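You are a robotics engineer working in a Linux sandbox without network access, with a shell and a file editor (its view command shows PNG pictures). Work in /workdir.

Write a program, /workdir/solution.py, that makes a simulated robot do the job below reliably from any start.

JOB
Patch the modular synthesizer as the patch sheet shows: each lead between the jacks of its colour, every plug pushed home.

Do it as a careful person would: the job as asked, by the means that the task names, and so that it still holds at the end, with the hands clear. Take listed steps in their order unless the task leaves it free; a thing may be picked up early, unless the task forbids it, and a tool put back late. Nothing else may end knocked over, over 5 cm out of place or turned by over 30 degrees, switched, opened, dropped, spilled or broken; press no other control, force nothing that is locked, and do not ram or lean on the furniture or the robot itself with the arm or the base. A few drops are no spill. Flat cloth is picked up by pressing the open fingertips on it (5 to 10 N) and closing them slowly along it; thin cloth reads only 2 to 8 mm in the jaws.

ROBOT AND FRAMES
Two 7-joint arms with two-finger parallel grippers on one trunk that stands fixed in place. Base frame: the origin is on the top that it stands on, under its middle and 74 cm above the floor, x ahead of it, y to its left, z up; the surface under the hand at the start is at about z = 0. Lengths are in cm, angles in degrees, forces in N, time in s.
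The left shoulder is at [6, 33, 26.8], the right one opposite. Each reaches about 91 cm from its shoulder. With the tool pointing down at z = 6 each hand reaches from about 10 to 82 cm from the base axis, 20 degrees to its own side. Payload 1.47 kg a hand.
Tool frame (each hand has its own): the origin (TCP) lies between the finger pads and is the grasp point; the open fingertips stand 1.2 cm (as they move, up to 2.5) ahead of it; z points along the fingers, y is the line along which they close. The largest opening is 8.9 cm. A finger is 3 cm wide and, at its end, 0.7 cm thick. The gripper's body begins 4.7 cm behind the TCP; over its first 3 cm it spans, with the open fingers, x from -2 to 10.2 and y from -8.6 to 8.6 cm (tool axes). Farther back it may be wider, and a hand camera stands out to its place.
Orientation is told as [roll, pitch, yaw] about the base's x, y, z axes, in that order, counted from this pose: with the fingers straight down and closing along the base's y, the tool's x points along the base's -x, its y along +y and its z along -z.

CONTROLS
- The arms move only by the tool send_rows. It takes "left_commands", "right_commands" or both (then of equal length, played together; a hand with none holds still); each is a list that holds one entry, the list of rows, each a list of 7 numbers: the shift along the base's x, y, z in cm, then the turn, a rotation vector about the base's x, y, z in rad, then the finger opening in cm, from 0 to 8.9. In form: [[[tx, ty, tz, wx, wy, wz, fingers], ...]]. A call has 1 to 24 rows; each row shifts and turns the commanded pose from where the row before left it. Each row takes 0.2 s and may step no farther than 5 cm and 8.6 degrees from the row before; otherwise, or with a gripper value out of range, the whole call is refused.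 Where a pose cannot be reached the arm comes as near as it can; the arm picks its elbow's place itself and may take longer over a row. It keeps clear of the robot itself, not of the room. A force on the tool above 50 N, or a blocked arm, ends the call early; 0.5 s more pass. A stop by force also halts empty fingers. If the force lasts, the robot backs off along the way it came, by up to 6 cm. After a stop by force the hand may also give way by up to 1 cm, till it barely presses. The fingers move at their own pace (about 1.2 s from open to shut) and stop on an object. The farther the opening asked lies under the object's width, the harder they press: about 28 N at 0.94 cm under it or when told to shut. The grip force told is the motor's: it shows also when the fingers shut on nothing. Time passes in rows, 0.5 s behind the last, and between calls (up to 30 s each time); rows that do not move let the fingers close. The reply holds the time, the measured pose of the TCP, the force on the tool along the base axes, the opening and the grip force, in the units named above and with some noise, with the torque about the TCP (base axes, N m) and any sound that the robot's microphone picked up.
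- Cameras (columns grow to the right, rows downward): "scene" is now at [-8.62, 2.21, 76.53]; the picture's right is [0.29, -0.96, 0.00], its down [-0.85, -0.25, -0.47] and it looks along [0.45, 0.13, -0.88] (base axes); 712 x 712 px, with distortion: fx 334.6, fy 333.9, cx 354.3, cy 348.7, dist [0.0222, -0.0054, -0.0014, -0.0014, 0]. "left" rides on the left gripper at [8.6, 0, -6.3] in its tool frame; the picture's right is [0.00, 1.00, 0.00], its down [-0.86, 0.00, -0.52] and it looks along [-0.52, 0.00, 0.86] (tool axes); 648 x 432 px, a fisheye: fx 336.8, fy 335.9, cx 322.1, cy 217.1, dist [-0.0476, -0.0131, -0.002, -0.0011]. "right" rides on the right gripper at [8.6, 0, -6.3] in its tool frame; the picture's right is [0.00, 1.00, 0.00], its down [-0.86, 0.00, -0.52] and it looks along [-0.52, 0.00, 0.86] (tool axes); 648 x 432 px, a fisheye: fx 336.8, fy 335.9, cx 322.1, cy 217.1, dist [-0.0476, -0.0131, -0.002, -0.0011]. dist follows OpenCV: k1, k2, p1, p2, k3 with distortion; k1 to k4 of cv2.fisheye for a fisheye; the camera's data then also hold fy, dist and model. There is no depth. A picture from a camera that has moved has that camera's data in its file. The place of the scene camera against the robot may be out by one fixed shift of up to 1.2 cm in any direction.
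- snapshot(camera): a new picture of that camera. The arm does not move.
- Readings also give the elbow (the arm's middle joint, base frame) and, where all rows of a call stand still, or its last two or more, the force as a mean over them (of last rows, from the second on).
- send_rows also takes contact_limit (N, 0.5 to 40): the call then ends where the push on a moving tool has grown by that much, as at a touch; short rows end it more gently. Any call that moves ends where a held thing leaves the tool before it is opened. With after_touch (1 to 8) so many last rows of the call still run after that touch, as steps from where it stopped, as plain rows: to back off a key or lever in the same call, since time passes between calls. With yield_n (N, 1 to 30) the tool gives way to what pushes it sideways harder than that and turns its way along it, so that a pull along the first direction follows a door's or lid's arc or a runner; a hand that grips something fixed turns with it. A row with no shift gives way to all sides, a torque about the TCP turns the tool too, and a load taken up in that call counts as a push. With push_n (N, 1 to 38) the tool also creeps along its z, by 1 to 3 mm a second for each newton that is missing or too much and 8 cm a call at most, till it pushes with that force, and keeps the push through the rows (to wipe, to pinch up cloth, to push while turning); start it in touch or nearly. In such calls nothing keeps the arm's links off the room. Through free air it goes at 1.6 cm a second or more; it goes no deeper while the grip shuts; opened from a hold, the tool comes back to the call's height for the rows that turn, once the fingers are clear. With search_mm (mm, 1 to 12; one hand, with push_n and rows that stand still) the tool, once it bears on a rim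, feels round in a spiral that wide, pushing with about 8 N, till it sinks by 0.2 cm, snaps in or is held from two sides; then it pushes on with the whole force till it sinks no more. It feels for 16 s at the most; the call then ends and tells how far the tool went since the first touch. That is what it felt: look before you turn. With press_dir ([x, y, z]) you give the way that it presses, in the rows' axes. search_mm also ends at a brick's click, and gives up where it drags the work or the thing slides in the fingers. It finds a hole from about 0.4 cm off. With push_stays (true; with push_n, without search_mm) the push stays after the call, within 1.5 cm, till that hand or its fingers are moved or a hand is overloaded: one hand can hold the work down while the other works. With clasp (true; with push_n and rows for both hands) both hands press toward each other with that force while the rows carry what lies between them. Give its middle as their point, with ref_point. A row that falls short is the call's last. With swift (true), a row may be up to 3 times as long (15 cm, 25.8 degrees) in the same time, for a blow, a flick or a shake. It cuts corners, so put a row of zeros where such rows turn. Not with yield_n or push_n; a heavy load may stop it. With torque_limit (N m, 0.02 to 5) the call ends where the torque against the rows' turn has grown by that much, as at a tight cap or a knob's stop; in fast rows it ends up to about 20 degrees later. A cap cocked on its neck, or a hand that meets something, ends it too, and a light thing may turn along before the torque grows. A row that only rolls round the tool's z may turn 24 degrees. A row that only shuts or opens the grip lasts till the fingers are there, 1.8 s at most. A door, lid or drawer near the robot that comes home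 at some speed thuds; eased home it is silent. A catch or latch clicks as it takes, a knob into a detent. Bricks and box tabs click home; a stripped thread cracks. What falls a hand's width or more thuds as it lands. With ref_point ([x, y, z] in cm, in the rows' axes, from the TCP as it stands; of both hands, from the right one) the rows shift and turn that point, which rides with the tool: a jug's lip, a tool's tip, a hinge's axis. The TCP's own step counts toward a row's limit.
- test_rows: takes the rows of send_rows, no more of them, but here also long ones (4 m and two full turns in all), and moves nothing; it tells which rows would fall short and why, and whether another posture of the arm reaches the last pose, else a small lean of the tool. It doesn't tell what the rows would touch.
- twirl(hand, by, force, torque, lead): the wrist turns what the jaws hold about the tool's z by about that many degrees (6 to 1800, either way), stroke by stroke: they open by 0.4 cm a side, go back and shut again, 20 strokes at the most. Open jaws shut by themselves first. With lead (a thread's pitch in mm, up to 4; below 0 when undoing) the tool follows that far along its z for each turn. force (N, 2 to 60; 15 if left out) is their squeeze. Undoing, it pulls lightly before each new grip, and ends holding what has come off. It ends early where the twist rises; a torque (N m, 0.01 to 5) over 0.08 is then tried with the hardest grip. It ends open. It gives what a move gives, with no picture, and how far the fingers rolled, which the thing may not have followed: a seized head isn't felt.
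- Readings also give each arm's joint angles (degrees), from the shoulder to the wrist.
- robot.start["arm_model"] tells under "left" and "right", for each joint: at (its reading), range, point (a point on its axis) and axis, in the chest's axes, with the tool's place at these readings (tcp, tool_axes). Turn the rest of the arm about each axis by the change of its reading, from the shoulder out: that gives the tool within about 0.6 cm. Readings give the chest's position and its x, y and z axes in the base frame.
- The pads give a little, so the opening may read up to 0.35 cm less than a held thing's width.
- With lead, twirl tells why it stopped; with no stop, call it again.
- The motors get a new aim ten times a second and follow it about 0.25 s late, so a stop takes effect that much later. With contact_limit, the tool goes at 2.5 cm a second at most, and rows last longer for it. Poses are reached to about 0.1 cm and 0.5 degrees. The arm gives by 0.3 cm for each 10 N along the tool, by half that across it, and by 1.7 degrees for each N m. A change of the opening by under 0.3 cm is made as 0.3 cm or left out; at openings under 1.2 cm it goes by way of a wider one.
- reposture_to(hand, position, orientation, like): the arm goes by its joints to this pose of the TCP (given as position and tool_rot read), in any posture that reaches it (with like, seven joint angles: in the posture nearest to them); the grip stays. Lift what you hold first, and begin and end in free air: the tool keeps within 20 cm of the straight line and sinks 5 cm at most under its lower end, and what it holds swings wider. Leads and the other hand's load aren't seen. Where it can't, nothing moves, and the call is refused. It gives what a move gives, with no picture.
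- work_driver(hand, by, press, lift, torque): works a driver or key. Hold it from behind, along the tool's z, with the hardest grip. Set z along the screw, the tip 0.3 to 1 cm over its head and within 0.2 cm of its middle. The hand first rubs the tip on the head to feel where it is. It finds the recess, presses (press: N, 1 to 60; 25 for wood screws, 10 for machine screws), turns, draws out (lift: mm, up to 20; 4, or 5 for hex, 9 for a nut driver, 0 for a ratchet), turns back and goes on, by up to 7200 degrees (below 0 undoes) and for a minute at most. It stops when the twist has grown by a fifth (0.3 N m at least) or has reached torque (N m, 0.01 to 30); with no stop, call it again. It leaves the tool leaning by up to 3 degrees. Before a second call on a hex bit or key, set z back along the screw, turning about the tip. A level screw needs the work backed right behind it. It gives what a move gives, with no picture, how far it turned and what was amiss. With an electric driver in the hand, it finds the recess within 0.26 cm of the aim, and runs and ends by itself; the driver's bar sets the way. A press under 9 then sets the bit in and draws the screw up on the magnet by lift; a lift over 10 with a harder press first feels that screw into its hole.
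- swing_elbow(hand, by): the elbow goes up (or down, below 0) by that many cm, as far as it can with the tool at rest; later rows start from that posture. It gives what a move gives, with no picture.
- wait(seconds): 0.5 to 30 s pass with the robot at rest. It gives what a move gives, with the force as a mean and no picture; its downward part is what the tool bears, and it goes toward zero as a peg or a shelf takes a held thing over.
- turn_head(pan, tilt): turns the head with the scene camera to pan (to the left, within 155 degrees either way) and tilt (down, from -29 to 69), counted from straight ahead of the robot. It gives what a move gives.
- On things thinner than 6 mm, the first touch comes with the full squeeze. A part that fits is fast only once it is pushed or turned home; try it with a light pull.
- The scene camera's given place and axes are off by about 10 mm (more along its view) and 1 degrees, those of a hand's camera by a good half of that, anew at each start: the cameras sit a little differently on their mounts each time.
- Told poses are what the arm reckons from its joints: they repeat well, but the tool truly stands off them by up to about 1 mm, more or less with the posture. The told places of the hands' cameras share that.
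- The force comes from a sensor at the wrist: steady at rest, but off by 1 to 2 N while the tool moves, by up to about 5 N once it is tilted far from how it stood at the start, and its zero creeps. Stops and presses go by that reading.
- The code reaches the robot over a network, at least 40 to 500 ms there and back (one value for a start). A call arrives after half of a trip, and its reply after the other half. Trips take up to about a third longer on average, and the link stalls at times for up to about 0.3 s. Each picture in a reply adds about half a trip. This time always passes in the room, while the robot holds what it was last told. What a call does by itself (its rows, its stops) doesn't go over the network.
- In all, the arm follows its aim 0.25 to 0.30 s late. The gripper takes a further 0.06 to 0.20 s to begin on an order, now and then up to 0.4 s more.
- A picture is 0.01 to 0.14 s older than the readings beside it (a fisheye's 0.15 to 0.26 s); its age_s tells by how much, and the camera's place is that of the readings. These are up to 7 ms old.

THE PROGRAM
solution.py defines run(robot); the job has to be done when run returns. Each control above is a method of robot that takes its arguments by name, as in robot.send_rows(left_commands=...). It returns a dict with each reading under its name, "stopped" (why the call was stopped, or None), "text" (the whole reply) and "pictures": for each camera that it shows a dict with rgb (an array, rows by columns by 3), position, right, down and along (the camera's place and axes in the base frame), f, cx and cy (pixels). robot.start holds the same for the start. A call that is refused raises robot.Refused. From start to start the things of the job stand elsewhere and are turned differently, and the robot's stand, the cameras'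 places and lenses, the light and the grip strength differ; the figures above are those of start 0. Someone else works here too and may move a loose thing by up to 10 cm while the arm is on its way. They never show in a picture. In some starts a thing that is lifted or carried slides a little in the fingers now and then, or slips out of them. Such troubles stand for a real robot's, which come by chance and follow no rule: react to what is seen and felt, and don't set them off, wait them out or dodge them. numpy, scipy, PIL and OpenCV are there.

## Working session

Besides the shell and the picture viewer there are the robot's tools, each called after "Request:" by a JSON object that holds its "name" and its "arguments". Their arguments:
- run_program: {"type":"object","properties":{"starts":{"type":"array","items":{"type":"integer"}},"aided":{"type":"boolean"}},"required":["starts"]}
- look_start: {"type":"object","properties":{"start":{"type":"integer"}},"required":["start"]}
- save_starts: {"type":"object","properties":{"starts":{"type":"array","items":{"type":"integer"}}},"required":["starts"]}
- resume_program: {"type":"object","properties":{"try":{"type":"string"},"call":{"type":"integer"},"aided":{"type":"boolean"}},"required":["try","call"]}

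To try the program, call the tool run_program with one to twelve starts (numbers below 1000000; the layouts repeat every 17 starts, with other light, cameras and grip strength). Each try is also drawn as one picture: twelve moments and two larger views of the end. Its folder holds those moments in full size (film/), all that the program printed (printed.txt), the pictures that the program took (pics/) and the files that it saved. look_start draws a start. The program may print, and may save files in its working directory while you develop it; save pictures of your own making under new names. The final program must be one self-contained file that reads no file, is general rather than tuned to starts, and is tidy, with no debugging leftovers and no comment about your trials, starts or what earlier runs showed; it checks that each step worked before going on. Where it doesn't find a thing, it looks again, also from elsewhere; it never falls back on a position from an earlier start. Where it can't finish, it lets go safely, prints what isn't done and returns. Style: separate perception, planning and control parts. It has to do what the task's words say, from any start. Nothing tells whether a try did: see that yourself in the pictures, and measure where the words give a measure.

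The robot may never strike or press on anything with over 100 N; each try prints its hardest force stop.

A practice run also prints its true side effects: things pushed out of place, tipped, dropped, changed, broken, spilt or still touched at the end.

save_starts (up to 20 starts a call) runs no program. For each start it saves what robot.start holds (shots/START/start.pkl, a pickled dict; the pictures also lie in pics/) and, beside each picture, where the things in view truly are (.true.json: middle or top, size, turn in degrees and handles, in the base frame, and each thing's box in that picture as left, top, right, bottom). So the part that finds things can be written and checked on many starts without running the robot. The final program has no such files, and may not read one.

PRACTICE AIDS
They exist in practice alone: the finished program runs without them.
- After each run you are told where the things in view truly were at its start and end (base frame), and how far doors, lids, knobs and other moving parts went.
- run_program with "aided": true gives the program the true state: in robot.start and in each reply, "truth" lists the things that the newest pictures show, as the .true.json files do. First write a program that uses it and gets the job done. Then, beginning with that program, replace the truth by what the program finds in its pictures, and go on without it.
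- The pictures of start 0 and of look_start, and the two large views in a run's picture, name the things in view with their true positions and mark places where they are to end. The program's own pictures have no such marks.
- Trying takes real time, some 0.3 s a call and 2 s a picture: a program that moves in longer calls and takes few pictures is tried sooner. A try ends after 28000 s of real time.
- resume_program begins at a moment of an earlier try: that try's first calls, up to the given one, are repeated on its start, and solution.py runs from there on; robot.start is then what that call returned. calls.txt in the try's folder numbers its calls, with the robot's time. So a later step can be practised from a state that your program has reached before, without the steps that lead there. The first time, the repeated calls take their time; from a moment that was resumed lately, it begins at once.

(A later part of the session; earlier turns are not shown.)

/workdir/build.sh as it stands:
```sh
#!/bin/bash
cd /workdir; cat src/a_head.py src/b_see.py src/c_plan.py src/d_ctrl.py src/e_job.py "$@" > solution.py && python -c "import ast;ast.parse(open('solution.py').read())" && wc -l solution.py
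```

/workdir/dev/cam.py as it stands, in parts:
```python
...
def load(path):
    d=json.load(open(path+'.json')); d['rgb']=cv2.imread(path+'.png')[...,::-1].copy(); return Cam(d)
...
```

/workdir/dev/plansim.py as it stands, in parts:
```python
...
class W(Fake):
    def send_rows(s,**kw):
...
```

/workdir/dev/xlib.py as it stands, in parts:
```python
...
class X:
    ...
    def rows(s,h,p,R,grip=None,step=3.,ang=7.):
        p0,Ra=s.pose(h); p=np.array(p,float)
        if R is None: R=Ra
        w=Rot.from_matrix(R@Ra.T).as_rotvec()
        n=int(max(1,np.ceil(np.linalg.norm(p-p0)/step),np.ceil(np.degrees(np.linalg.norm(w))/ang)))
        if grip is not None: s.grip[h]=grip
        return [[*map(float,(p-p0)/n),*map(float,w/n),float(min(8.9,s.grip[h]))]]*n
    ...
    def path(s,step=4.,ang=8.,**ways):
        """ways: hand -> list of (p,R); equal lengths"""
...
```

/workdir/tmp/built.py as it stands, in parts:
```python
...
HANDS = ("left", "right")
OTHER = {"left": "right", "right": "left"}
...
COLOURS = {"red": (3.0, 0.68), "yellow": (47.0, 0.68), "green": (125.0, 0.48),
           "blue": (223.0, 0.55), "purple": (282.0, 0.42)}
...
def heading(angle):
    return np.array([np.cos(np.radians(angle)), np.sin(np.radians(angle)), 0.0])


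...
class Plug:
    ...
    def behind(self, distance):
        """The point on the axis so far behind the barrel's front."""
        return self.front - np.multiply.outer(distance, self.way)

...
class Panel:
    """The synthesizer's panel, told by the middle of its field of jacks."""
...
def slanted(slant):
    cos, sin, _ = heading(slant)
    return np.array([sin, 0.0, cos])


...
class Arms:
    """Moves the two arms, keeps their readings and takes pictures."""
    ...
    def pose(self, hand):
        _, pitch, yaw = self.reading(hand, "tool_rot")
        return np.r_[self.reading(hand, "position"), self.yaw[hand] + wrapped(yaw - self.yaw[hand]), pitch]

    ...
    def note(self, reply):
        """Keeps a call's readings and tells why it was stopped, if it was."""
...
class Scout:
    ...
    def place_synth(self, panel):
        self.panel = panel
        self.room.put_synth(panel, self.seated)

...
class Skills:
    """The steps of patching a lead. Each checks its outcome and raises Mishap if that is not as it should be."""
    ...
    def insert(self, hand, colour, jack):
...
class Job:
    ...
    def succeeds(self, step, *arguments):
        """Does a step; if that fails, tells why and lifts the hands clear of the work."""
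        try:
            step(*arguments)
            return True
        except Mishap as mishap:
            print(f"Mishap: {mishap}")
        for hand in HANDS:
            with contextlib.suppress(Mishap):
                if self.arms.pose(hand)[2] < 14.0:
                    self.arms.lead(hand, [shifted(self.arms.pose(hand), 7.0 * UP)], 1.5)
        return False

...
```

```bash
cd /workdir; python - <<'E'
import sys; sys.path.insert(0,'dev'); from ed import *
sub(E_,'''        except Mishap as mishap:
            print(f"Mishap: {mishap}")''','''        except (Mishap, ValueError) as mishap:
            print(f"Mishap: {mishap}")''')
E
cat > dev/faults.py <<'E'


# ---- development only: my own deliberate faults, to exercise the recovery steps
_KINDS = ['lift', 'second', 'badgrip', 'hung', 'carry_a', 'slide', 'carry_b', 'panel']
_F = dict(plan={}, armed=None)
def _drop(arms, hand):
    print('  [injected drop]', hand, arms.pose(hand), 'call', _R.n)
    arms.robot.send_rows(**{hand + '_commands': [[[0, 0, 0, 0, 0, 0, 3.0]]]})
    rep = arms.robot.send_rows(**{hand + '_commands': [[[0, 0, 0, 0, 0, 0, 0.0]]]})
    print('  [width after]', rep[hand + '_gripper_width'])
    return arms.note(rep)
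_send = Arms.send
def _faulty_send(self, rows, **options):
    a = _F['armed']
    n = len(next(iter(rows.values())))
    if a and n >= 5 and self.held[a[0]]:
        _F['armed'] = None
        k = max(1, int(a[1] * n))
        for h in rows: self.yaw[h] = self.pose(h)[3]
        _send(self, {h: r[:k] for h, r in rows.items()}, **options)
        for h in rows: self.yaw[h] += np.degrees(sum(r[5] for r in rows[h][:k]))
        _drop(self, a[0])
        return 'injected'
    return _send(self, rows, **options)
Arms.send = _faulty_send
def _due(colour, *kinds):
    k = _F['plan'].get(colour)
    if k in kinds:
        print('  [inject]', colour, k, 'call', _R.n); del _F['plan'][colour]; return k
_toe, _sight, _insert = Skills.take_other_end, Skills.sight, Skills.insert
def _f_toe(self, holder, colour, failures):
    if _due(colour, 'lift'): _F['armed'] = (holder, _rng.uniform(0.35, 0.9))
    _toe(self, holder, colour, failures)
    if _due(colour, 'badgrip'): self.tries[HANDS[_rng.integers(2)]] = 3
def _f_sight(self, taker, colour, plug, yaw):
    if _due(colour, 'hung'): _drop(self.arms, OTHER[taker])
    return _sight(self, taker, colour, plug, yaw)
def _f_insert(self, hand, colour, jack):
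    both = all(self.arms.held.values())
    if both and _due(colour, 'carry_a'): _F['armed'] = (hand, _rng.uniform(0.4, 0.95))
    if both and _due(colour, 'carry_b'): _F['armed'] = (OTHER[hand], _rng.uniform(0.4, 0.95))
    if not both and _due(colour, 'second'): _F['armed'] = (hand, _rng.uniform(0.3, 0.9))
    if both and _due(colour, 'slide'):
        g = self.arms.held[hand]; mid = g.behind(1.8); way = slanted(g.slant + _rng.choice([-6.0, 6.0]))
        self.arms.held[hand] = Plug(mid + (1.8 + _rng.choice([-0.3, 0.3])) * way, way)
    if both and _due(colour, 'panel'):
        p = self.scout.panel; self.scout.place_synth(Panel(p.middle + 3.0 * heading(_rng.uniform(0, 360)), p.yaw + _rng.choice([-5.0, 5.0])))
    return _insert(self, hand, colour, jack)
Skills.take_other_end, Skills.sight, Skills.insert = _f_toe, _f_sight, _f_insert
_run2 = run
def run(robot):
    global _rng
    _rng = np.random.default_rng(int(robot.start['pictures']['scene']['rgb'].sum()) % 100000)
    for c, k in zip(_rng.permutation(list(COLOURS))[:3], _rng.permutation(_KINDS)): _F['plan'][str(c)] = str(k)
    print('faults', _F['plan'])
    _run2(robot)
E
./build.sh dev/hook.py dev/faults.py; python - <<'E'
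import pickle,numpy as np
K=['lift', 'second', 'badgrip', 'hung', 'carry_a', 'slide', 'carry_b', 'panel']
for s in range(17):
    st=pickle.load(open(f'/workdir/shots/{s}/start.pkl','rb'))
    r=np.random.default_rng(int(st['pictures']['scene']['rgb'].sum())%100000)
    print(s,{str(c):str(k) for c,k in zip(r.permutation(['red','yellow','green','blue','purple'])[:3],r.permutation(K))})
E
```

```text
2026 solution.py
0 {'blue': 'carry_a', 'yellow': 'carry_b', 'red': 'lift'}
1 {'yellow': 'slide', 'red': 'hung', 'purple': 'panel'}
2 {'blue': 'carry_b', 'yellow': 'panel', 'purple': 'badgrip'}
3 {'green': 'second', 'yellow': 'lift', 'purple': 'badgrip'}
4 {'blue': 'second', 'yellow': 'slide', 'red': 'panel'}
5 {'purple': 'slide', 'red': 'second', 'yellow': 'carry_a'}
6 {'yellow': 'slide', 'green': 'panel', 'blue': 'lift'}
7 {'blue': 'carry_a', 'purple': 'lift', 'yellow': 'carry_b'}
8 {'purple': 'slide', 'blue': 'second', 'red': 'carry_a'}
9 {'yellow': 'carry_b', 'blue': 'carry_a', 'purple': 'panel'}
10 {'blue': 'lift', 'green': 'second', 'yellow': 'carry_a'}
11 {'yellow': 'slide', 'blue': 'second', 'purple': 'badgrip'}
12 {'red': 'badgrip', 'purple': 'hung', 'green': 'slide'}
13 {'purple': 'second', 'red': 'badgrip', 'green': 'lift'}
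14 {'green': 'carry_a', 'red': 'lift', 'blue': 'panel'}
15 {'blue': 'hung', 'yellow': 'carry_b', 'red': 'badgrip'}
16 {'purple': 'carry_b', 'blue': 'badgrip', 'green': 'hung'}
```

Request:
{"name": "run_program", "arguments": {"starts": [0,1,2,3,4,5,7,8,10,12,13,15], "aided": true}}

```text
start 0: the program ran to its end; ended at 1310 s after 680 calls; force stops 1, the hardest at 66 N; side effects: none; picture: runs/037_start0/film.png
truly, at the start (base frame, cm): red patch lead middle [30.4, 55.4, 0.8]; red plug middle [20.7, 57.5, 1.1], turned -90.0 degrees; red plug middle [20.7, 53.5, 1.1], turned -90.0 degrees; yellow patch lead middle [30.4, 47.5, 0.8]; yellow plug middle [20.7, 49.5, 1.1], turned -90.0 degrees; yellow plug middle [20.7, 45.5, 1.1], turned -90.0 degrees; green patch lead middle [29.2, -3.7, 0.8]; green plug middle [19.4, -1.9, 1.1], turned -89.0 degrees; green plug middle [19.5, -5.9, 1.1], turned -89.0 degrees; blue patch lead middle [29.3, -11.7, 0.8]; blue plug middle [19.6, -9.9, 1.1], turned -89.0 degrees; blue plug middle [19.7, -13.9, 1.1], turned -89.0 degrees; purple patch lead middle [29.5, -19.6, 0.8]; purple plug middle [19.8, -17.9, 1.1], turned -89.0 degrees; purple plug middle [19.9, -21.9, 1.1], turned -89.0 degrees; teal t-shirt middle [32.3, 73.2, 4.8], its own corners (two of the hem, then the upper outer ends) [[33.1, 63.8, 0.7], [30.4, 74.2, 0.6], [45.2, 65.1, 1.6], [26.3, 66.3, 0.5]], the middle of its top edge [35.5, 84.2, 0.9], 12% lying open
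truly, at the end (base frame, cm): red patch lead middle [25.6, 29.8, 8.2]; red plug middle [25.8, 36.4, 6.5], turned 96.0 degrees; red plug middle [22.1, 25.2, 6.4], turned 8.0 degrees; yellow patch lead middle [17.6, 24.5, 6.7]; yellow plug middle [17.4, 31.3, 0.8], turned -73.0 degrees; yellow plug middle [27.8, 19.4, 6.6], turned -170.0 degrees; green patch lead middle [21.4, 20.5, 8.2]; green plug middle [26.1, 25.3, 6.4], turned -103.0 degrees; green plug middle [26.4, 14.2, 6.4], turned 84.0 degrees; blue patch lead middle [22.1, 16.0, 7.7]; blue plug middle [26.6, 8.7, 6.4], turned -69.0 degrees; blue plug middle [22.3, 19.6, 6.4], turned -174.0 degrees; purple patch lead middle [18.9, 11.0, 6.6]; purple plug middle [22.6, 8.5, 6.5], turned 78.0 degrees; purple plug middle [22.4, 14.1, 6.4], turned -175.0 degrees; teal t-shirt middle [32.7, 73.5, 4.6], its own corners (two of the hem, then the upper outer ends) [[33.2, 63.8, 0.8], [30.4, 74.3, 0.6], [45.4, 65.4, 1.7], [26.3, 66.2, 0.5]], the middle of its top edge [35.6, 84.3, 0.9], 12% lying open
faults {'blue': 'carry_a', 'yellow': 'carry_b', 'red': 'lift'}
  [inject] blue carry_a call 104
  [injected drop] right [  31.01   -2.19   33.44 -197.7   -13.1 ] call 105
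  [width after] 0.0
Mishap: the plug slipped out of the right hand
Mishap: the right hand cannot get at the free blue plug
Mishap: the pin did not find its jack
  [inject] yellow carry_b call 270
  [injected drop] left [  28.11   36.82   20.6  -151.3   -29.1 ] call 271
  [width after] 0.0
Mishap: the plug slipped out of the left hand
Mishap: no place was found to hold the lead up
Mishap: no place was found to hold the lead up
Mishap: no place was found to hold the lead up
Mishap: no place was found to hold the lead up
Mishap: no place was found to hold the lead up
Mishap: no place was found to hold the lead up
Mishap: no place was found to hold the lead up
Mishap: no place was found to hold the lead up
Mishap: no place was found to hold the lead up
  [inject] red lift call 307
  [injected drop] left [ 28.16  53.51  36.59 -73.    16.1 ] call 309
  [width after] 0.0
Mishap: the plug slipped out of the left hand
Mishap: stopped in row 5 (left hand): the force on the tool passed its limit at 66 N (the readings are from after the stop); the commanded pose is now the measured one
Mishap: the right hand missed the red plug
Mishap: nothing was felt under the yellow plug
Mishap: the yellow lead was not found
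Mishap: the free yellow plug does not show hanging still
Mishap: the free yellow plug does not show hanging still
Mishap: the free yellow plug does not show hanging still
Mishap: the plug slipped out of the left hand
Not done: the yellow lead is not patched.
cpu 200.6 t 1309.6

start 1: the program ran to its end; ended at 990 s after 560 calls; force stops 0; side effects: none; picture: runs/037_start1/film.png
truly, at the start (base frame, cm): red patch lead middle [26.5, 65.7, 0.8]; red plug middle [16.7, 67.4, 1.1], turned -88.0 degrees; red plug middle [16.8, 63.4, 1.1], turned -88.0 degrees; yellow patch lead middle [26.8, 57.8, 0.8]; yellow plug middle [17.0, 59.4, 1.1], turned -88.0 degrees; yellow plug middle [17.1, 55.4, 1.1], turned -88.0 degrees; green patch lead middle [24.5, 6.0, 0.8]; green plug middle [14.6, 7.5, 1.1], turned -87.0 degrees; green plug middle [14.8, 3.5, 1.1], turned -87.0 degrees; blue patch lead middle [24.8, -1.9, 0.8]; blue plug middle [15.0, -0.5, 1.1], turned -87.0 degrees; blue plug middle [15.3, -4.5, 1.1], turned -87.0 degrees; purple patch lead middle [25.3, -9.9, 0.8]; purple plug middle [15.5, -8.5, 1.1], turned -87.0 degrees; purple plug middle [15.7, -12.4, 1.1], turned -87.0 degrees; patch sheet middle [50.4, 27.6, 13.3], turned -96.0 degrees
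truly, at the end (base frame, cm): red patch lead middle [17.5, 43.4, 9.8]; red plug middle [17.5, 35.7, 6.4], turned -31.0 degrees; red plug middle [22.1, 46.5, 6.4], turned 104.0 degrees; yellow patch lead middle [19.0, 38.3, 12.3]; yellow plug middle [18.1, 46.7, 6.4], turned 106.0 degrees; yellow plug middle [21.2, 29.9, 6.4], turned -95.0 degrees; green patch lead middle [23.4, 29.0, 13.5]; green plug middle [21.5, 35.5, 6.4], turned -106.0 degrees; green plug middle [20.9, 24.4, 6.4], turned -20.0 degrees; blue patch lead middle [19.3, 23.7, 8.5]; blue plug middle [20.6, 18.8, 6.4], turned -104.0 degrees; blue plug middle [17.2, 30.1, 6.5], turned -174.0 degrees; purple patch lead middle [14.3, 21.9, 6.1]; purple plug middle [16.6, 19.0, 6.4], turned 64.0 degrees; purple plug middle [16.9, 24.6, 6.4], turned -121.0 degrees; teal t-shirt middle [27.3, 83.2, 4.8], its own corners (two of the hem, then the upper outer ends) [[28.1, 73.8, 0.7], [25.4, 84.2, 0.6], [40.2, 75.1, 1.6], [21.3, 76.3, 0.5]], the middle of its top edge [30.5, 94.2, 0.9], 12% lying open
faults {'purple': 'carry_b', 'green': 'slide', 'blue': 'carry_a'}
  [inject] purple carry_b call 46
  [injected drop] left [  20.26   29.92   19.92 -144.9   -34.5 ] call 47
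  [width after] 0.0
Mishap: the plug slipped out of the left hand
  [inject] blue carry_a call 147
  [injected drop] right [  22.89   17.71   18.02 -194.9   -28.8 ] call 148
  [width after] 0.0
Mishap: the plug slipped out of the right hand
Mishap: the right hand cannot get at the free blue plug
Mishap: the plug slipped out of the right hand
  [inject] green slide call 378
Mishap: the right hand missed the green plug
Mishap: the left hand did not get the yellow cable by itself
Mishap: the left hand did not get the yellow cable by itself
cpu 146.6 t 989.6

start 2: the program ran to its end; ended at 1287 s after 660 calls; force stops 0; side effects: synth blue lead is still touched; picture: runs/037_start2/film.png
truly, at the start (base frame, cm): red patch lead middle [25.4, 65.5, 0.8]; red plug middle [15.6, 67.5, 1.1], turned -90.0 degrees; red plug middle [15.6, 63.5, 1.1], turned -90.0 degrees; yellow patch lead middle [25.4, 57.5, 0.8]; yellow plug middle [15.6, 59.5, 1.1], turned -90.0 degrees; yellow plug middle [15.6, 55.5, 1.1], turned -90.0 degrees; green patch lead middle [22.5, 6.6, 0.8]; green plug middle [12.7, 8.2, 1.1], turned -87.0 degrees; green plug middle [12.9, 4.2, 1.1], turned -87.0 degrees; blue patch lead middle [22.9, -1.4, 0.8]; blue plug middle [13.1, 0.2, 1.1], turned -87.0 degrees; blue plug middle [13.3, -3.8, 1.1], turned -87.0 degrees; purple patch lead middle [23.3, -9.3, 0.8]; purple plug middle [13.5, -7.8, 1.1], turned -87.0 degrees; purple plug middle [13.6, -11.8, 1.1], turned -87.0 degrees; teal t-shirt middle [27.2, 83.2, 4.8], its own corners (two of the hem, then the upper outer ends) [[28.1, 73.8, 0.7], [25.3, 84.2, 0.6], [40.2, 75.1, 1.6], [21.3, 76.3, 0.5]], the middle of its top edge [30.5, 94.2, 0.9], 12% lying open
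truly, at the end (base frame, cm): red patch lead middle [14.0, 42.6, 8.1]; red plug middle [16.2, 36.0, 6.6], turned -31.0 degrees; red plug middle [20.1, 47.2, 6.5], turned 106.0 degrees; yellow patch lead middle [15.8, 39.2, 7.5]; yellow plug middle [16.1, 47.1, 6.5], turned 104.0 degrees; yellow plug middle [20.4, 30.5, 6.4], turned -109.0 degrees; green patch lead middle [21.0, 30.6, 10.0]; green plug middle [20.3, 36.1, 6.4], turned -102.0 degrees; green plug middle [20.5, 25.0, 6.4], turned 79.0 degrees; blue patch lead middle [15.8, 26.2, 10.6]; blue plug middle [20.6, 19.4, 6.4], turned -32.0 degrees; blue plug middle [16.4, 30.5, 6.5], turned 134.0 degrees; purple patch lead middle [25.3, -2.5, 1.3]; purple plug middle [17.7, -0.4, 1.1], turned 46.0 degrees; purple plug middle [27.4, -3.8, 1.2], turned 144.0 degrees; teal t-shirt middle [27.2, 83.2, 4.8], its own corners (two of the hem, then the upper outer ends) [[28.1, 73.8, 0.7], [25.3, 84.2, 0.6], [40.2, 75.1, 1.6], [21.3, 76.3, 0.5]], the middle of its top edge [30.5, 94.2, 0.9], 12% lying open
faults {'blue': 'carry_b', 'yellow': 'panel', 'purple': 'badgrip'}
  [inject] purple badgrip call 46
Mishap: the right hand cannot get at the free purple plug
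Mishap: the right hand cannot get at the free purple plug
Mishap: the right hand cannot get at the free purple plug
Mishap: the right hand cannot get at the free purple plug
Mishap: the right hand cannot get at the free purple plug
Mishap: the right hand cannot get at the free purple plug
Mishap: the right hand cannot get at the free purple plug
Mishap: the right hand cannot get at the free purple plug
Mishap: the right hand cannot get at the free purple plug
  [inject] blue carry_b call 162
  [injected drop] left [  22.04   36.14   20.16 -149.3   -33.8 ] call 163
  [width after] 0.0
Mishap: the plug slipped out of the left hand
Mishap: no place was found to hold the lead up
Mishap: no place was found to hold the lead up
Mishap: no place was found to hold the lead up
Mishap: no place was found to hold the lead up
Mishap: no place was found to hold the lead up
Mishap: no place was found to hold the lead up
Mishap: no place was found to hold the lead up
Mishap: no place was found to hold the lead up
Mishap: no place was found to hold the lead up
  [inject] yellow panel call 209
Mishap: the jacks do not show where they were
Mishap: the free purple plug does not show hanging still
Mishap: the right hand cannot get at the free purple plug
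Mishap: the right hand cannot get at the free purple plug
Mishap: the right hand cannot get at the free purple plug
Mishap: the right hand cannot get at the free purple plug
Mishap: the right hand cannot get at the free purple plug
Mishap: the right hand cannot get at the free purple plug
Mishap: the free blue plug does not show hanging still
Mishap: the free blue plug does not show hanging still
Mishap: stopped in row 7 (left hand): the force on the tool changed by as much as was asked; the commanded pose now lies on the row's line, as far along as the tool got
Not done: the purple lead is not patched.
cpu 242.3 t 1286.8

start 3: the program ran to its end; ended at 2269 s after 1052 calls; force stops 0; side effects: none; picture: runs/037_start3/film.png
truly, at the start (base frame, cm): red patch lead middle [37.7, 60.9, 0.8]; red plug middle [27.8, 62.5, 1.1], turned -87.0 degrees; red plug middle [28.0, 58.5, 1.1], turned -87.0 degrees; yellow patch lead middle [38.0, 52.9, 0.8]; yellow plug middle [28.2, 54.5, 1.1], turned -87.0 degrees; yellow plug middle [28.4, 50.5, 1.1], turned -87.0 degrees; green patch lead middle [35.4, 1.5, 0.8]; green plug middle [25.7, 3.5, 1.1], turned -90.0 degrees; green plug middle [25.6, -0.5, 1.1], turned -90.0 degrees; blue patch lead middle [35.4, -6.5, 0.8]; blue plug middle [25.6, -4.5, 1.1], turned -90.0 degrees; blue plug middle [25.6, -8.5, 1.1], turned -90.0 degrees; purple patch lead middle [35.4, -14.5, 0.8]; purple plug middle [25.6, -12.5, 1.1], turned -90.0 degrees; purple plug middle [25.6, -16.5, 1.1], turned -90.0 degrees; modular synthesizer middle [30.8, 26.9, 3.3], turned -93.0 degrees
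truly, at the end (base frame, cm): red patch lead middle [29.9, -3.4, 1.6]; red plug middle [31.2, -8.8, 1.6], turned 38.0 degrees; red plug middle [29.8, -9.8, 1.1], turned -91.0 degrees; yellow patch lead middle [29.8, -11.4, 1.5]; yellow plug middle [26.5, -2.8, 1.3], turned -158.0 degrees; yellow plug middle [37.4, -16.5, 1.2], turned -11.0 degrees; green patch lead middle [31.4, -4.8, 2.0]; green plug middle [34.0, -0.5, 1.1], turned 36.0 degrees; green plug middle [26.8, -2.1, 2.2], turned 111.0 degrees; blue patch lead middle [23.4, 18.4, 6.7]; blue plug middle [29.1, 13.1, 6.4], turned 77.0 degrees; blue plug middle [25.8, 24.4, 6.4], turned -176.0 degrees; purple patch lead middle [26.6, 19.1, 8.1]; purple plug middle [25.5, 18.9, 6.5], turned 75.0 degrees; purple plug middle [25.1, 13.4, 6.4], turned 30.0 degrees; teal t-shirt middle [37.3, 78.3, 4.8], its own corners (two of the hem, then the upper outer ends) [[38.2, 68.9, 0.7], [35.4, 79.3, 0.6], [50.3, 70.4, 1.6], [31.4, 71.3, 0.5]], the middle of its top edge [40.4, 89.4, 0.9], 12% lying open
place was found to hold the lead up
Mishap: no place was found to hold the lead up
Mishap: no place was found to hold the lead up
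Mishap: no place was found to hold the lead up
Mishap: no place was found to hold the lead up
Mishap: no place was found to hold the lead up
Mishap: no place was found to hold the lead up
Mishap: the green lead was not found
Mishap: the right hand cannot get the green plug to its jack
Mishap: the right hand cannot get the green plug to its jack
Mishap: the right hand cannot get the green plug to its jack
Mishap: no place was found to hold the lead up
Mishap: no place was found to hold the lead up
Mishap: no place was found to hold the lead up
Mishap: no place was found to hold the lead up
Mishap: no place was found to hold the lead up
Mishap: the right hand cannot get at the free purple plug
Mishap: the right hand cannot get at the free purple plug
Mishap: the right hand cannot get at the free purple plug
Mishap: the right hand cannot get at the free purple plug
Mishap: the right hand cannot get at the free yellow plug
Mishap: the free yellow plug does not show hanging still
Mishap: the yellow plug did not snap in
Mishap: the free yellow plug does not show hanging still
Mishap: the free yellow plug does not show hanging still
Mishap: the free red plug does not show hanging still
Mishap: the free red plug does not show hanging still
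Mishap: the free red plug does not show hanging still
Mishap: the free red plug does not show hanging still
Mishap: the free red plug does not show hanging still
Mishap: the free red plug does not show hanging still
Mishap: the free red plug does not show hanging still
Mishap: the free red plug does not show hanging still
Mishap: the free red plug does not show hanging still
Mishap: the free red plug does not show hanging still
Mishap: the free red plug does not show hanging still
Mishap: the right hand cannot get at the free green plug
Mishap: the right hand cannot get at the free green plug
Mishap: the pin did not find its jack
  [inject] green second call 897
  [injected drop] left [  32.26   29.5    11.13 -164.8   -30.2 ] call 900
  [width after] 1.17
Mishap: injected
Mishap: the pin did not find its jack
Mishap: the left hand missed the green plug
Mishap: the free green plug does not show hanging still
Mishap: the free green plug does not show hanging still
Not done: the yellow lead is not patched.
Not done: the red lead is not patched.
Not done: the green lead is not patched.
cpu 540.2 t 2269.2

start 4: the program ran to its end; ended at 1577 s after 931 calls; force stops 0; side effects: none; picture: runs/037_start4/film.png
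truly, at the start (base frame, cm): red patch lead middle [25.4, 55.5, 0.8]; red plug middle [15.7, 57.5, 1.1], turned -90.0 degrees; red plug middle [15.7, 53.5, 1.1], turned -90.0 degrees; yellow patch lead middle [25.4, 47.5, 0.8]; yellow plug middle [15.7, 49.5, 1.1], turned -90.0 degrees; yellow plug middle [15.7, 45.5, 1.1], turned -90.0 degrees; green patch lead middle [24.9, -3.3, 0.8]; green plug middle [15.1, -1.6, 1.1], turned -88.0 degrees; green plug middle [15.2, -5.6, 1.1], turned -88.0 degrees; blue patch lead middle [25.1, -11.3, 0.8]; blue plug middle [15.4, -9.6, 1.1], turned -88.0 degrees; blue plug middle [15.5, -13.6, 1.1], turned -88.0 degrees; purple patch lead middle [25.4, -19.3, 0.8]; purple plug middle [15.6, -17.6, 1.1], turned -88.0 degrees; purple plug middle [15.7, -21.6, 1.1], turned -88.0 degrees; teal t-shirt middle [27.3, 73.2, 4.8], its own corners (two of the hem, then the upper outer ends) [[28.1, 63.8, 0.7], [25.4, 74.2, 0.6], [40.2, 65.1, 1.6], [21.3, 66.3, 0.5]], the middle of its top edge [30.5, 84.2, 0.9], 12% lying open
truly, at the end (base frame, cm): red patch lead middle [25.2, 34.8, 3.7]; red plug middle [26.2, 26.9, 6.4], turned 138.0 degrees; yellow patch lead middle [32.6, 26.9, 11.5]; yellow plug middle [30.6, 37.1, 6.5], turned 93.0 degrees; yellow plug middle [27.7, 20.3, 6.4], turned -98.0 degrees; green patch lead middle [29.6, 24.4, 5.8]; green plug middle [30.5, 18.3, 5.8], turned -69.0 degrees; green plug middle [29.1, 24.0, 5.8], turned 47.0 degrees; blue patch lead middle [17.1, -11.8, 1.2]; blue plug middle [17.1, -10.3, 1.4], turned 88.0 degrees; blue plug middle [9.8, -2.3, 0.8], turned -35.0 degrees; purple patch lead middle [17.5, 15.1, 6.4]; purple plug middle [19.6, 11.7, 6.4], turned 58.0 degrees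; purple plug middle [21.8, 16.7, 6.4], turned 165.0 degrees; teal t-shirt middle [27.3, 73.2, 4.8], its own corners (two of the hem, then the upper outer ends) [[28.1, 63.8, 0.7], [25.4, 74.2, 0.6], [40.2, 65.1, 1.6], [21.3, 66.3, 0.5]], the middle of its top edge [30.5, 84.2, 0.9], 12% lying open; t-shirt basket middle [29.5, 74.0, 4.3], turned 0.0 degrees
 the right hand cannot get at the free blue plug
Mishap: the free blue plug does not show hanging still
Mishap: the right hand cannot get at the free blue plug
Mishap: the right hand cannot get at the free blue plug
Mishap: the right hand cannot get at the free blue plug
Mishap: the right hand cannot get at the free blue plug
Mishap: the right hand cannot get at the free blue plug
  [inject] yellow slide call 242
  [inject] red panel call 296
Mishap: the jacks do not show where they were
Mishap: the right hand cannot get the red plug to its jack
Mishap: the right hand cannot get the red plug to its jack
Mishap: no place was found to hold the lead up
Mishap: no place was found to hold the lead up
Mishap: no place was found to hold the lead up
Mishap: no place was found to hold the lead up
Mishap: no place was found to hold the lead up
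Mishap: no place was found to hold the lead up
Mishap: the right hand missed the green plug
Mishap: the green plug is not where it was
Mishap: the plug slipped out of the right hand
Mishap: no place was found to hold the lead up
Mishap: no place was found to hold the lead up
Mishap: no place was found to hold the lead up
Mishap: no place was found to hold the lead up
Mishap: no place was found to hold the lead up
Mishap: the right hand did not get where it should
Mishap: the right hand did not get where it should
Mishap: the pin did not find its jack
Mishap: the pin did not find its jack
Mishap: the pin did not find its jack
Mishap: the right hand cannot get at the free blue plug
Mishap: the red plug does not show between the fingers
Mishap: the free red plug does not show hanging still
Mishap: the panel does not show
Mishap: the jacks do not show where they were
Mishap: the pin did not find its jack
Mishap: the green lead lies out of reach
Mishap: the free green plug does not show hanging still
Mishap: the free green plug does not show hanging still
Mishap: the free green plug does not show hanging still
Mishap: the free green plug does not show hanging still
Mishap: the free green plug does not show hanging still
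Mishap: the free green plug does not show hanging still
Mishap: the free green plug does not show hanging still
Mishap: the free green plug does not show hanging still
Mishap: the free green plug does not show hanging still
Mishap: the free green plug does not show hanging still
Not done: the blue lead is not patched.
Not done: the red lead is not patched.
Not done: the green lead is not patched.
cpu 189.3 t 1576.7

start 5: the program ran to its end; ended at 1119 s after 587 calls; force stops 0; side effects: none; picture: runs/037_start5/film.png
truly, at the start (base frame, cm): red patch lead middle [25.4, 60.5, 0.8]; red plug middle [15.7, 62.5, 1.1], turned -90.0 degrees; red plug middle [15.7, 58.5, 1.1], turned -90.0 degrees; yellow patch lead middle [25.4, 52.5, 0.8]; yellow plug middle [15.7, 54.5, 1.1], turned -90.0 degrees; yellow plug middle [15.7, 50.5, 1.1], turned -90.0 degrees; green patch lead middle [25.4, 1.5, 0.8]; green plug middle [15.7, 3.5, 1.1], turned -90.0 degrees; green plug middle [15.6, -0.5, 1.1], turned -90.0 degrees; blue patch lead middle [25.4, -6.5, 0.8]; blue plug middle [15.6, -4.5, 1.1], turned -90.0 degrees; blue plug middle [15.6, -8.5, 1.1], turned -90.0 degrees; purple patch lead middle [25.4, -14.5, 0.8]; purple plug middle [15.6, -12.5, 1.1], turned -90.0 degrees; purple plug middle [15.6, -16.5, 1.1], turned -90.0 degrees; teal t-shirt middle [27.3, 78.2, 4.8], its own corners (two of the hem, then the upper outer ends) [[28.1, 68.8, 0.7], [25.4, 79.2, 0.6], [40.2, 70.1, 1.6], [21.3, 71.3, 0.5]], the middle of its top edge [30.5, 89.2, 0.9], 12% lying open
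truly, at the end (base frame, cm): red patch lead middle [24.4, -4.0, 1.7]; red plug middle [24.1, 0.2, 1.1], turned 59.0 degrees; red plug middle [18.0, -5.9, 1.3], turned -58.0 degrees; yellow patch lead middle [19.9, 35.8, 12.7]; yellow plug middle [17.9, 45.3, 6.4], turned 98.0 degrees; yellow plug middle [20.3, 28.4, 6.4], turned -71.0 degrees; green patch lead middle [19.3, 32.2, 13.7]; green plug middle [20.8, 33.9, 6.5], turned -124.0 degrees; green plug middle [19.7, 22.9, 6.5], turned 64.0 degrees; blue patch lead middle [15.3, 24.4, 7.7]; blue plug middle [19.2, 17.3, 6.5], turned 63.0 degrees; blue plug middle [16.3, 28.8, 6.4], turned -178.0 degrees; purple patch lead middle [12.0, 20.6, 6.4]; purple plug middle [15.2, 17.7, 6.4], turned 70.0 degrees; purple plug middle [15.7, 23.2, 6.4], turned 176.0 degrees; teal t-shirt middle [27.3, 78.2, 4.8], its own corners (two of the hem, then the upper outer ends) [[28.1, 68.8, 0.7], [25.4, 79.2, 0.6], [40.2, 70.1, 1.6], [21.3, 71.3, 0.5]], the middle of its top edge [30.5, 89.2, 0.9], 12% lying open
faults {'purple': 'slide', 'red': 'second', 'yellow': 'carry_a'}
  [inject] purple slide call 46
  [inject] yellow carry_a call 176
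  [injected drop] right [  24.16   23.71   17.06 -195.6   -35.8 ] call 177
  [width after] 0.0
Mishap: the plug slipped out of the right hand
  [inject] red second call 261
  [injected drop] left [  23.99   40.95   14.65 -164.8   -30.  ] call 264
  [width after] 0.0
Mishap: the plug slipped out of the left hand
Mishap: the free red plug does not show hanging still
Mishap: the pin did not find its jack
Mishap: the plug slipped out of the right hand
Mishap: the right hand cannot get at the free red plug
Mishap: the right hand missed the red plug
Mishap: the free red plug does not show hanging still
Mishap: stopped in row 7 (left hand): the force on the tool changed by as much as was asked; the commanded pose now lies on the row's line, as far along as the tool got
Mishap: the right hand did not get where it should
Mishap: the right hand did not get where it should
Mishap: the right hand did not get where it should
Mishap: the right hand did not get where it should
Mishap: the right hand did not get where it should
Mishap: the right hand did not get where it should
Mishap: the right hand did not get where it should
Mishap: the right hand did not get where it should
Mishap: the right hand did not get where it should
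Mishap: the right hand did not get where it should
Mishap: the right hand did not get where it should
Mishap: the right hand did not get where it should
Not done: the red lead is not patched.
cpu 137.0 t 1118.7

start 7: the program ran to its end; ended at 1567 s after 927 calls; force stops 0; side effects: none; picture: runs/037_start7/film.png
truly, at the start (base frame, cm): red patch lead middle [29.5, 60.7, 0.8]; red plug middle [19.7, 62.5, 1.1], turned -89.0 degrees; red plug middle [19.8, 58.5, 1.1], turned -89.0 degrees; yellow patch lead middle [29.7, 52.7, 0.8]; yellow plug middle [19.9, 54.5, 1.1], turned -89.0 degrees; yellow plug middle [20.0, 50.5, 1.1], turned -89.0 degrees; green patch lead middle [30.4, 1.5, 0.8]; green plug middle [20.6, 3.5, 1.1], turned -90.0 degrees; green plug middle [20.6, -0.5, 1.1], turned -90.0 degrees; blue patch lead middle [30.4, -6.5, 0.8]; blue plug middle [20.6, -4.5, 1.1], turned -90.0 degrees; blue plug middle [20.6, -8.5, 1.1], turned -90.0 degrees; purple patch lead middle [30.4, -14.5, 0.8]; purple plug middle [20.6, -12.5, 1.1], turned -90.0 degrees; purple plug middle [20.6, -16.5, 1.1], turned -90.0 degrees; teal t-shirt middle [32.2, 78.2, 4.8], its own corners (two of the hem, then the upper outer ends) [[33.1, 68.8, 0.7], [30.3, 79.2, 0.6], [45.2, 70.1, 1.6], [26.3, 71.3, 0.5]], the middle of its top edge [35.5, 89.2, 0.9], 12% lying open
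truly, at the end (base frame, cm): red patch lead middle [19.1, 36.6, 7.2]; red plug middle [20.8, 29.8, 6.4], turned -28.0 degrees; red plug middle [24.5, 41.0, 6.5], turned 103.0 degrees; yellow patch lead middle [24.1, 5.1, 7.8]; yellow plug middle [22.2, 18.3, 10.5], turned -79.0 degrees; yellow plug middle [28.2, -6.6, 1.1], turned -84.0 degrees; green patch lead middle [23.3, 22.0, 11.1]; green plug middle [24.8, 29.9, 6.4], turned -106.0 degrees; green plug middle [25.1, 18.8, 6.5], turned 76.0 degrees; blue patch lead middle [20.9, 19.2, 9.0]; blue plug middle [25.3, 13.3, 6.5], turned -22.0 degrees; blue plug middle [21.0, 24.2, 6.4], turned -151.0 degrees; purple patch lead middle [19.0, 16.3, 5.8]; purple plug middle [21.3, 13.1, 6.4], turned 130.0 degrees; purple plug middle [21.1, 18.7, 6.4], turned 133.0 degrees; teal t-shirt middle [32.2, 78.2, 4.8], its own corners (two of the hem, then the upper outer ends) [[33.1, 68.8, 0.7], [30.3, 79.2, 0.6], [45.2, 70.1, 1.6], [26.3, 71.3, 0.5]], the middle of its top edge [35.5, 89.2, 0.9], 12% lying open
faults {'blue': 'carry_a', 'purple': 'lift', 'yellow': 'carry_b'}
  [inject] purple lift call 35
  [injected drop] right [ 27.25 -12.57  31.59 -59.8   24.  ] call 36
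  [width after] 0.0
Mishap: the plug slipped out of the right hand
Mishap: the right hand missed the purple plug
Mishap: the free purple plug does not show hanging still
Mishap: the free purple plug does not show hanging still
Mishap: the right hand missed the purple plug
Mishap: the pin did not find its jack
  [inject] blue carry_a call 289
  [injected drop] right [  28.63    8.5    23.62 -196.2   -23.  ] call 290
  [width after] 0.0
Mishap: the plug slipped out of the right hand
Mishap: the right hand cannot get at the free blue plug
Mishap: the right hand cannot get at the free blue plug
Mishap: the right hand cannot get at the free blue plug
Mishap: the right hand cannot get at the free blue plug
Mishap: the right hand cannot get at the free blue plug
Mishap: the free blue plug does not show hanging still
Mishap: the right hand cannot get at the free blue plug
Mishap: the right hand cannot get at the free blue plug
Mishap: the right hand cannot get at the free blue plug
  [inject] yellow carry_b call 407
  [injected drop] left [  30.25   14.76   35.15 -178.6   -13.1 ] call 408
  [width after] 0.0
Mishap: the plug slipped out of the left hand
Mishap: the free yellow plug does not show hanging still
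Mishap: the free yellow plug does not show hanging still
Mishap: the left hand cannot get at the free yellow plug
Mishap: the left hand missed the yellow plug
Mishap: the left hand cannot get at the free yellow plug
Mishap: the pin did not find its jack
Mishap: the yellow plug did not snap in
Mishap: no place was found to hold the lead up
Mishap: no place was found to hold the lead up
Mishap: no place was found to hold the lead up
Mishap: no place was found to hold the lead up
Mishap: no place was found to hold the lead up
Mishap: no place was found to hold the lead up
Mishap: no place was found to hold the lead up
Mishap: no place was found to hold the lead up
Mishap: no place was found to hold the lead up
Mishap: no place was found to hold the lead up
Mishap: no place was found to hold the lead up
Not done: the yellow lead is not patched.
cpu 243.4 t 1567.2

start 8: the program ran to its end; ended at 1400 s after 792 calls; force stops 0; side effects: none; picture: runs/037_start8/film.png
truly, at the start (base frame, cm): red patch lead middle [30.4, 60.4, 0.8]; red plug middle [20.7, 62.5, 1.1], turned -90.0 degrees; red plug middle [20.7, 58.5, 1.1], turned -90.0 degrees; yellow patch lead middle [30.4, 52.5, 0.8]; yellow plug middle [20.7, 54.5, 1.1], turned -90.0 degrees; yellow plug middle [20.7, 50.5, 1.1], turned -90.0 degrees; green patch lead middle [30.4, 1.5, 0.8]; green plug middle [20.7, 3.5, 1.1], turned -90.0 degrees; green plug middle [20.6, -0.5, 1.1], turned -90.0 degrees; blue patch lead middle [30.4, -6.5, 0.8]; blue plug middle [20.6, -4.5, 1.1], turned -90.0 degrees; blue plug middle [20.6, -8.5, 1.1], turned -90.0 degrees; purple patch lead middle [30.4, -14.5, 0.8]; purple plug middle [20.6, -12.5, 1.1], turned -90.0 degrees; purple plug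 middle [20.6, -16.5, 1.1], turned -90.0 degrees; wide lead tray middle [28.0, -6.5, 0.5], turned -90.0 degrees
truly, at the end (base frame, cm): red patch lead middle [19.8, 35.7, 8.7]; red plug middle [22.8, 29.2, 6.4], turned 16.0 degrees; red plug middle [26.4, 40.4, 6.4], turned 105.0 degrees; yellow patch lead middle [21.2, 31.1, 7.9]; yellow plug middle [22.4, 40.2, 6.5], turned 104.0 degrees; yellow plug middle [27.0, 23.8, 6.4], turned -96.0 degrees; green patch lead middle [23.5, 25.2, 8.1]; green plug middle [26.8, 29.3, 6.4], turned -115.0 degrees; green plug middle [27.3, 18.2, 6.4], turned -58.0 degrees; blue patch lead middle [30.8, 1.2, 5.8]; blue plug middle [27.5, 12.6, 6.4], turned 125.0 degrees; blue plug middle [37.3, -6.4, 1.3], turned -47.0 degrees; purple patch lead middle [20.2, 15.1, 6.4]; purple plug middle [23.5, 12.5, 6.5], turned 63.0 degrees; purple plug middle [23.3, 18.1, 6.5], turned -175.0 degrees; teal t-shirt middle [32.3, 78.2, 4.8], its own corners (two of the hem, then the upper outer ends) [[33.1, 68.8, 0.7], [30.4, 79.2, 0.6], [45.2, 70.1, 1.6], [26.3, 71.3, 0.5]], the middle of its top edge [35.5, 89.2, 0.9], 12% lying open
faults {'purple': 'slide', 'blue': 'second', 'red': 'carry_a'}
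  [inject] purple slide call 45
  [inject] blue second call 122
  [injected drop] left [  24.71   23.63   13.4  -164.8   -35.4 ] call 125
  [width after] 0.0
Mishap: the plug slipped out of the left hand
Mishap: the right hand cannot get at the free blue plug
Mishap: the right hand cannot get at the free blue plug
Mishap: the right hand cannot get at the free blue plug
Mishap: the right hand cannot get at the free blue plug
Mishap: the right hand cannot get at the free blue plug
Mishap: the right hand cannot get at the free blue plug
Mishap: the free blue plug does not show hanging still
  [inject] red carry_a call 288
  [injected drop] right [  27.1     9.     17.98 -217.6   -33.2 ] call 289
  [width after] 0.0
Mishap: the plug slipped out of the right hand
Mishap: the right hand cannot get at the free green plug
Mishap: the pin did not find its jack
Mishap: the right hand missed the green plug
Mishap: the left hand cannot get at the free blue plug
Mishap: the free blue plug does not show hanging still
Mishap: the free blue plug does not show hanging still
Mishap: the free blue plug does not show hanging still
Mishap: the left hand cannot get at the free blue plug
Mishap: the left hand cannot get at the free blue plug
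Mishap: the pin did not find its jack
Not done: the blue lead is not patched.
cpu 139.2 t 1399.6

start 10: the program ran to its end; ended at 1358 s after 807 calls; force stops 0; side effects: none; picture: runs/037_start10/film.png
truly, at the start (base frame, cm): red patch lead middle [35.4, 65.4, 0.8]; red plug middle [25.7, 67.5, 1.1], turned -90.0 degrees; red plug middle [25.7, 63.5, 1.1], turned -90.0 degrees; yellow patch lead middle [35.4, 57.5, 0.8]; yellow plug middle [25.7, 59.5, 1.1], turned -90.0 degrees; yellow plug middle [25.7, 55.5, 1.1], turned -90.0 degrees; green patch lead middle [35.4, 6.5, 0.8]; green plug middle [25.7, 8.5, 1.1], turned -90.0 degrees; green plug middle [25.7, 4.5, 1.1], turned -90.0 degrees; blue patch lead middle [35.4, -1.5, 0.8]; blue plug middle [25.6, 0.5, 1.1], turned -90.0 degrees; blue plug middle [25.6, -3.5, 1.1], turned -90.0 degrees; purple patch lead middle [35.4, -9.5, 0.8]; purple plug middle [25.6, -7.5, 1.1], turned -90.0 degrees; purple plug middle [25.6, -11.5, 1.1], turned -90.0 degrees; teal t-shirt middle [37.3, 83.2, 4.8], its own corners (two of the hem, then the upper outer ends) [[38.1, 73.8, 0.7], [35.4, 84.2, 0.6], [50.2, 75.1, 1.6], [31.3, 76.3, 0.5]], the middle of its top edge [40.5, 94.2, 0.9], 12% lying open
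truly, at the end (base frame, cm): red patch lead middle [24.2, 40.0, 8.0]; red plug middle [26.5, 33.4, 6.4], turned -41.0 degrees; red plug middle [30.2, 44.6, 6.4], turned 106.0 degrees; yellow patch lead middle [25.4, 35.3, 7.4]; yellow plug middle [26.2, 44.5, 6.4], turned 107.0 degrees; yellow plug middle [30.6, 27.9, 6.4], turned -73.0 degrees; green patch lead middle [31.8, -3.8, 1.9]; green plug middle [29.4, 2.9, 1.8], turned -37.0 degrees; green plug middle [34.7, -4.7, 1.4], turned -145.0 degrees; blue patch lead middle [27.8, -0.8, 1.6]; blue plug middle [25.0, -1.6, 1.3], turned -103.0 degrees; blue plug middle [32.4, -6.2, 1.1], turned -100.0 degrees; purple patch lead middle [23.2, 19.2, 6.5]; purple plug middle [26.8, 16.7, 6.5], turned 78.0 degrees; purple plug middle [26.7, 22.3, 6.4], turned -175.0 degrees; orange polishing cloth middle [36.1, -28.5, 1.7], its own corners [[29.6, -22.3, 0.1], [27.1, -29.9, 0.6], [44.2, -30.6, 0.1], [40.6, -19.4, 0.1]], 26% lying open
faults {'blue': 'lift', 'green': 'second', 'yellow': 'carry_a'}
  [inject] blue lift call 99
  [injected drop] right [ 28.73   0.44  24.1  -39.9   36.1 ] call 100
  [width after] 0.0
Mishap: the plug slipped out of the right hand
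Mishap: the pin did not find its jack
Mishap: the pin did not find its jack
Mishap: the pin did not find its jack
Mishap: the free blue plug does not show hanging still
  [inject] yellow carry_a call 353
  [injected drop] right [ 32.03  26.91  17.15 163.9  -32.7 ] call 354
  [width after] 0.0
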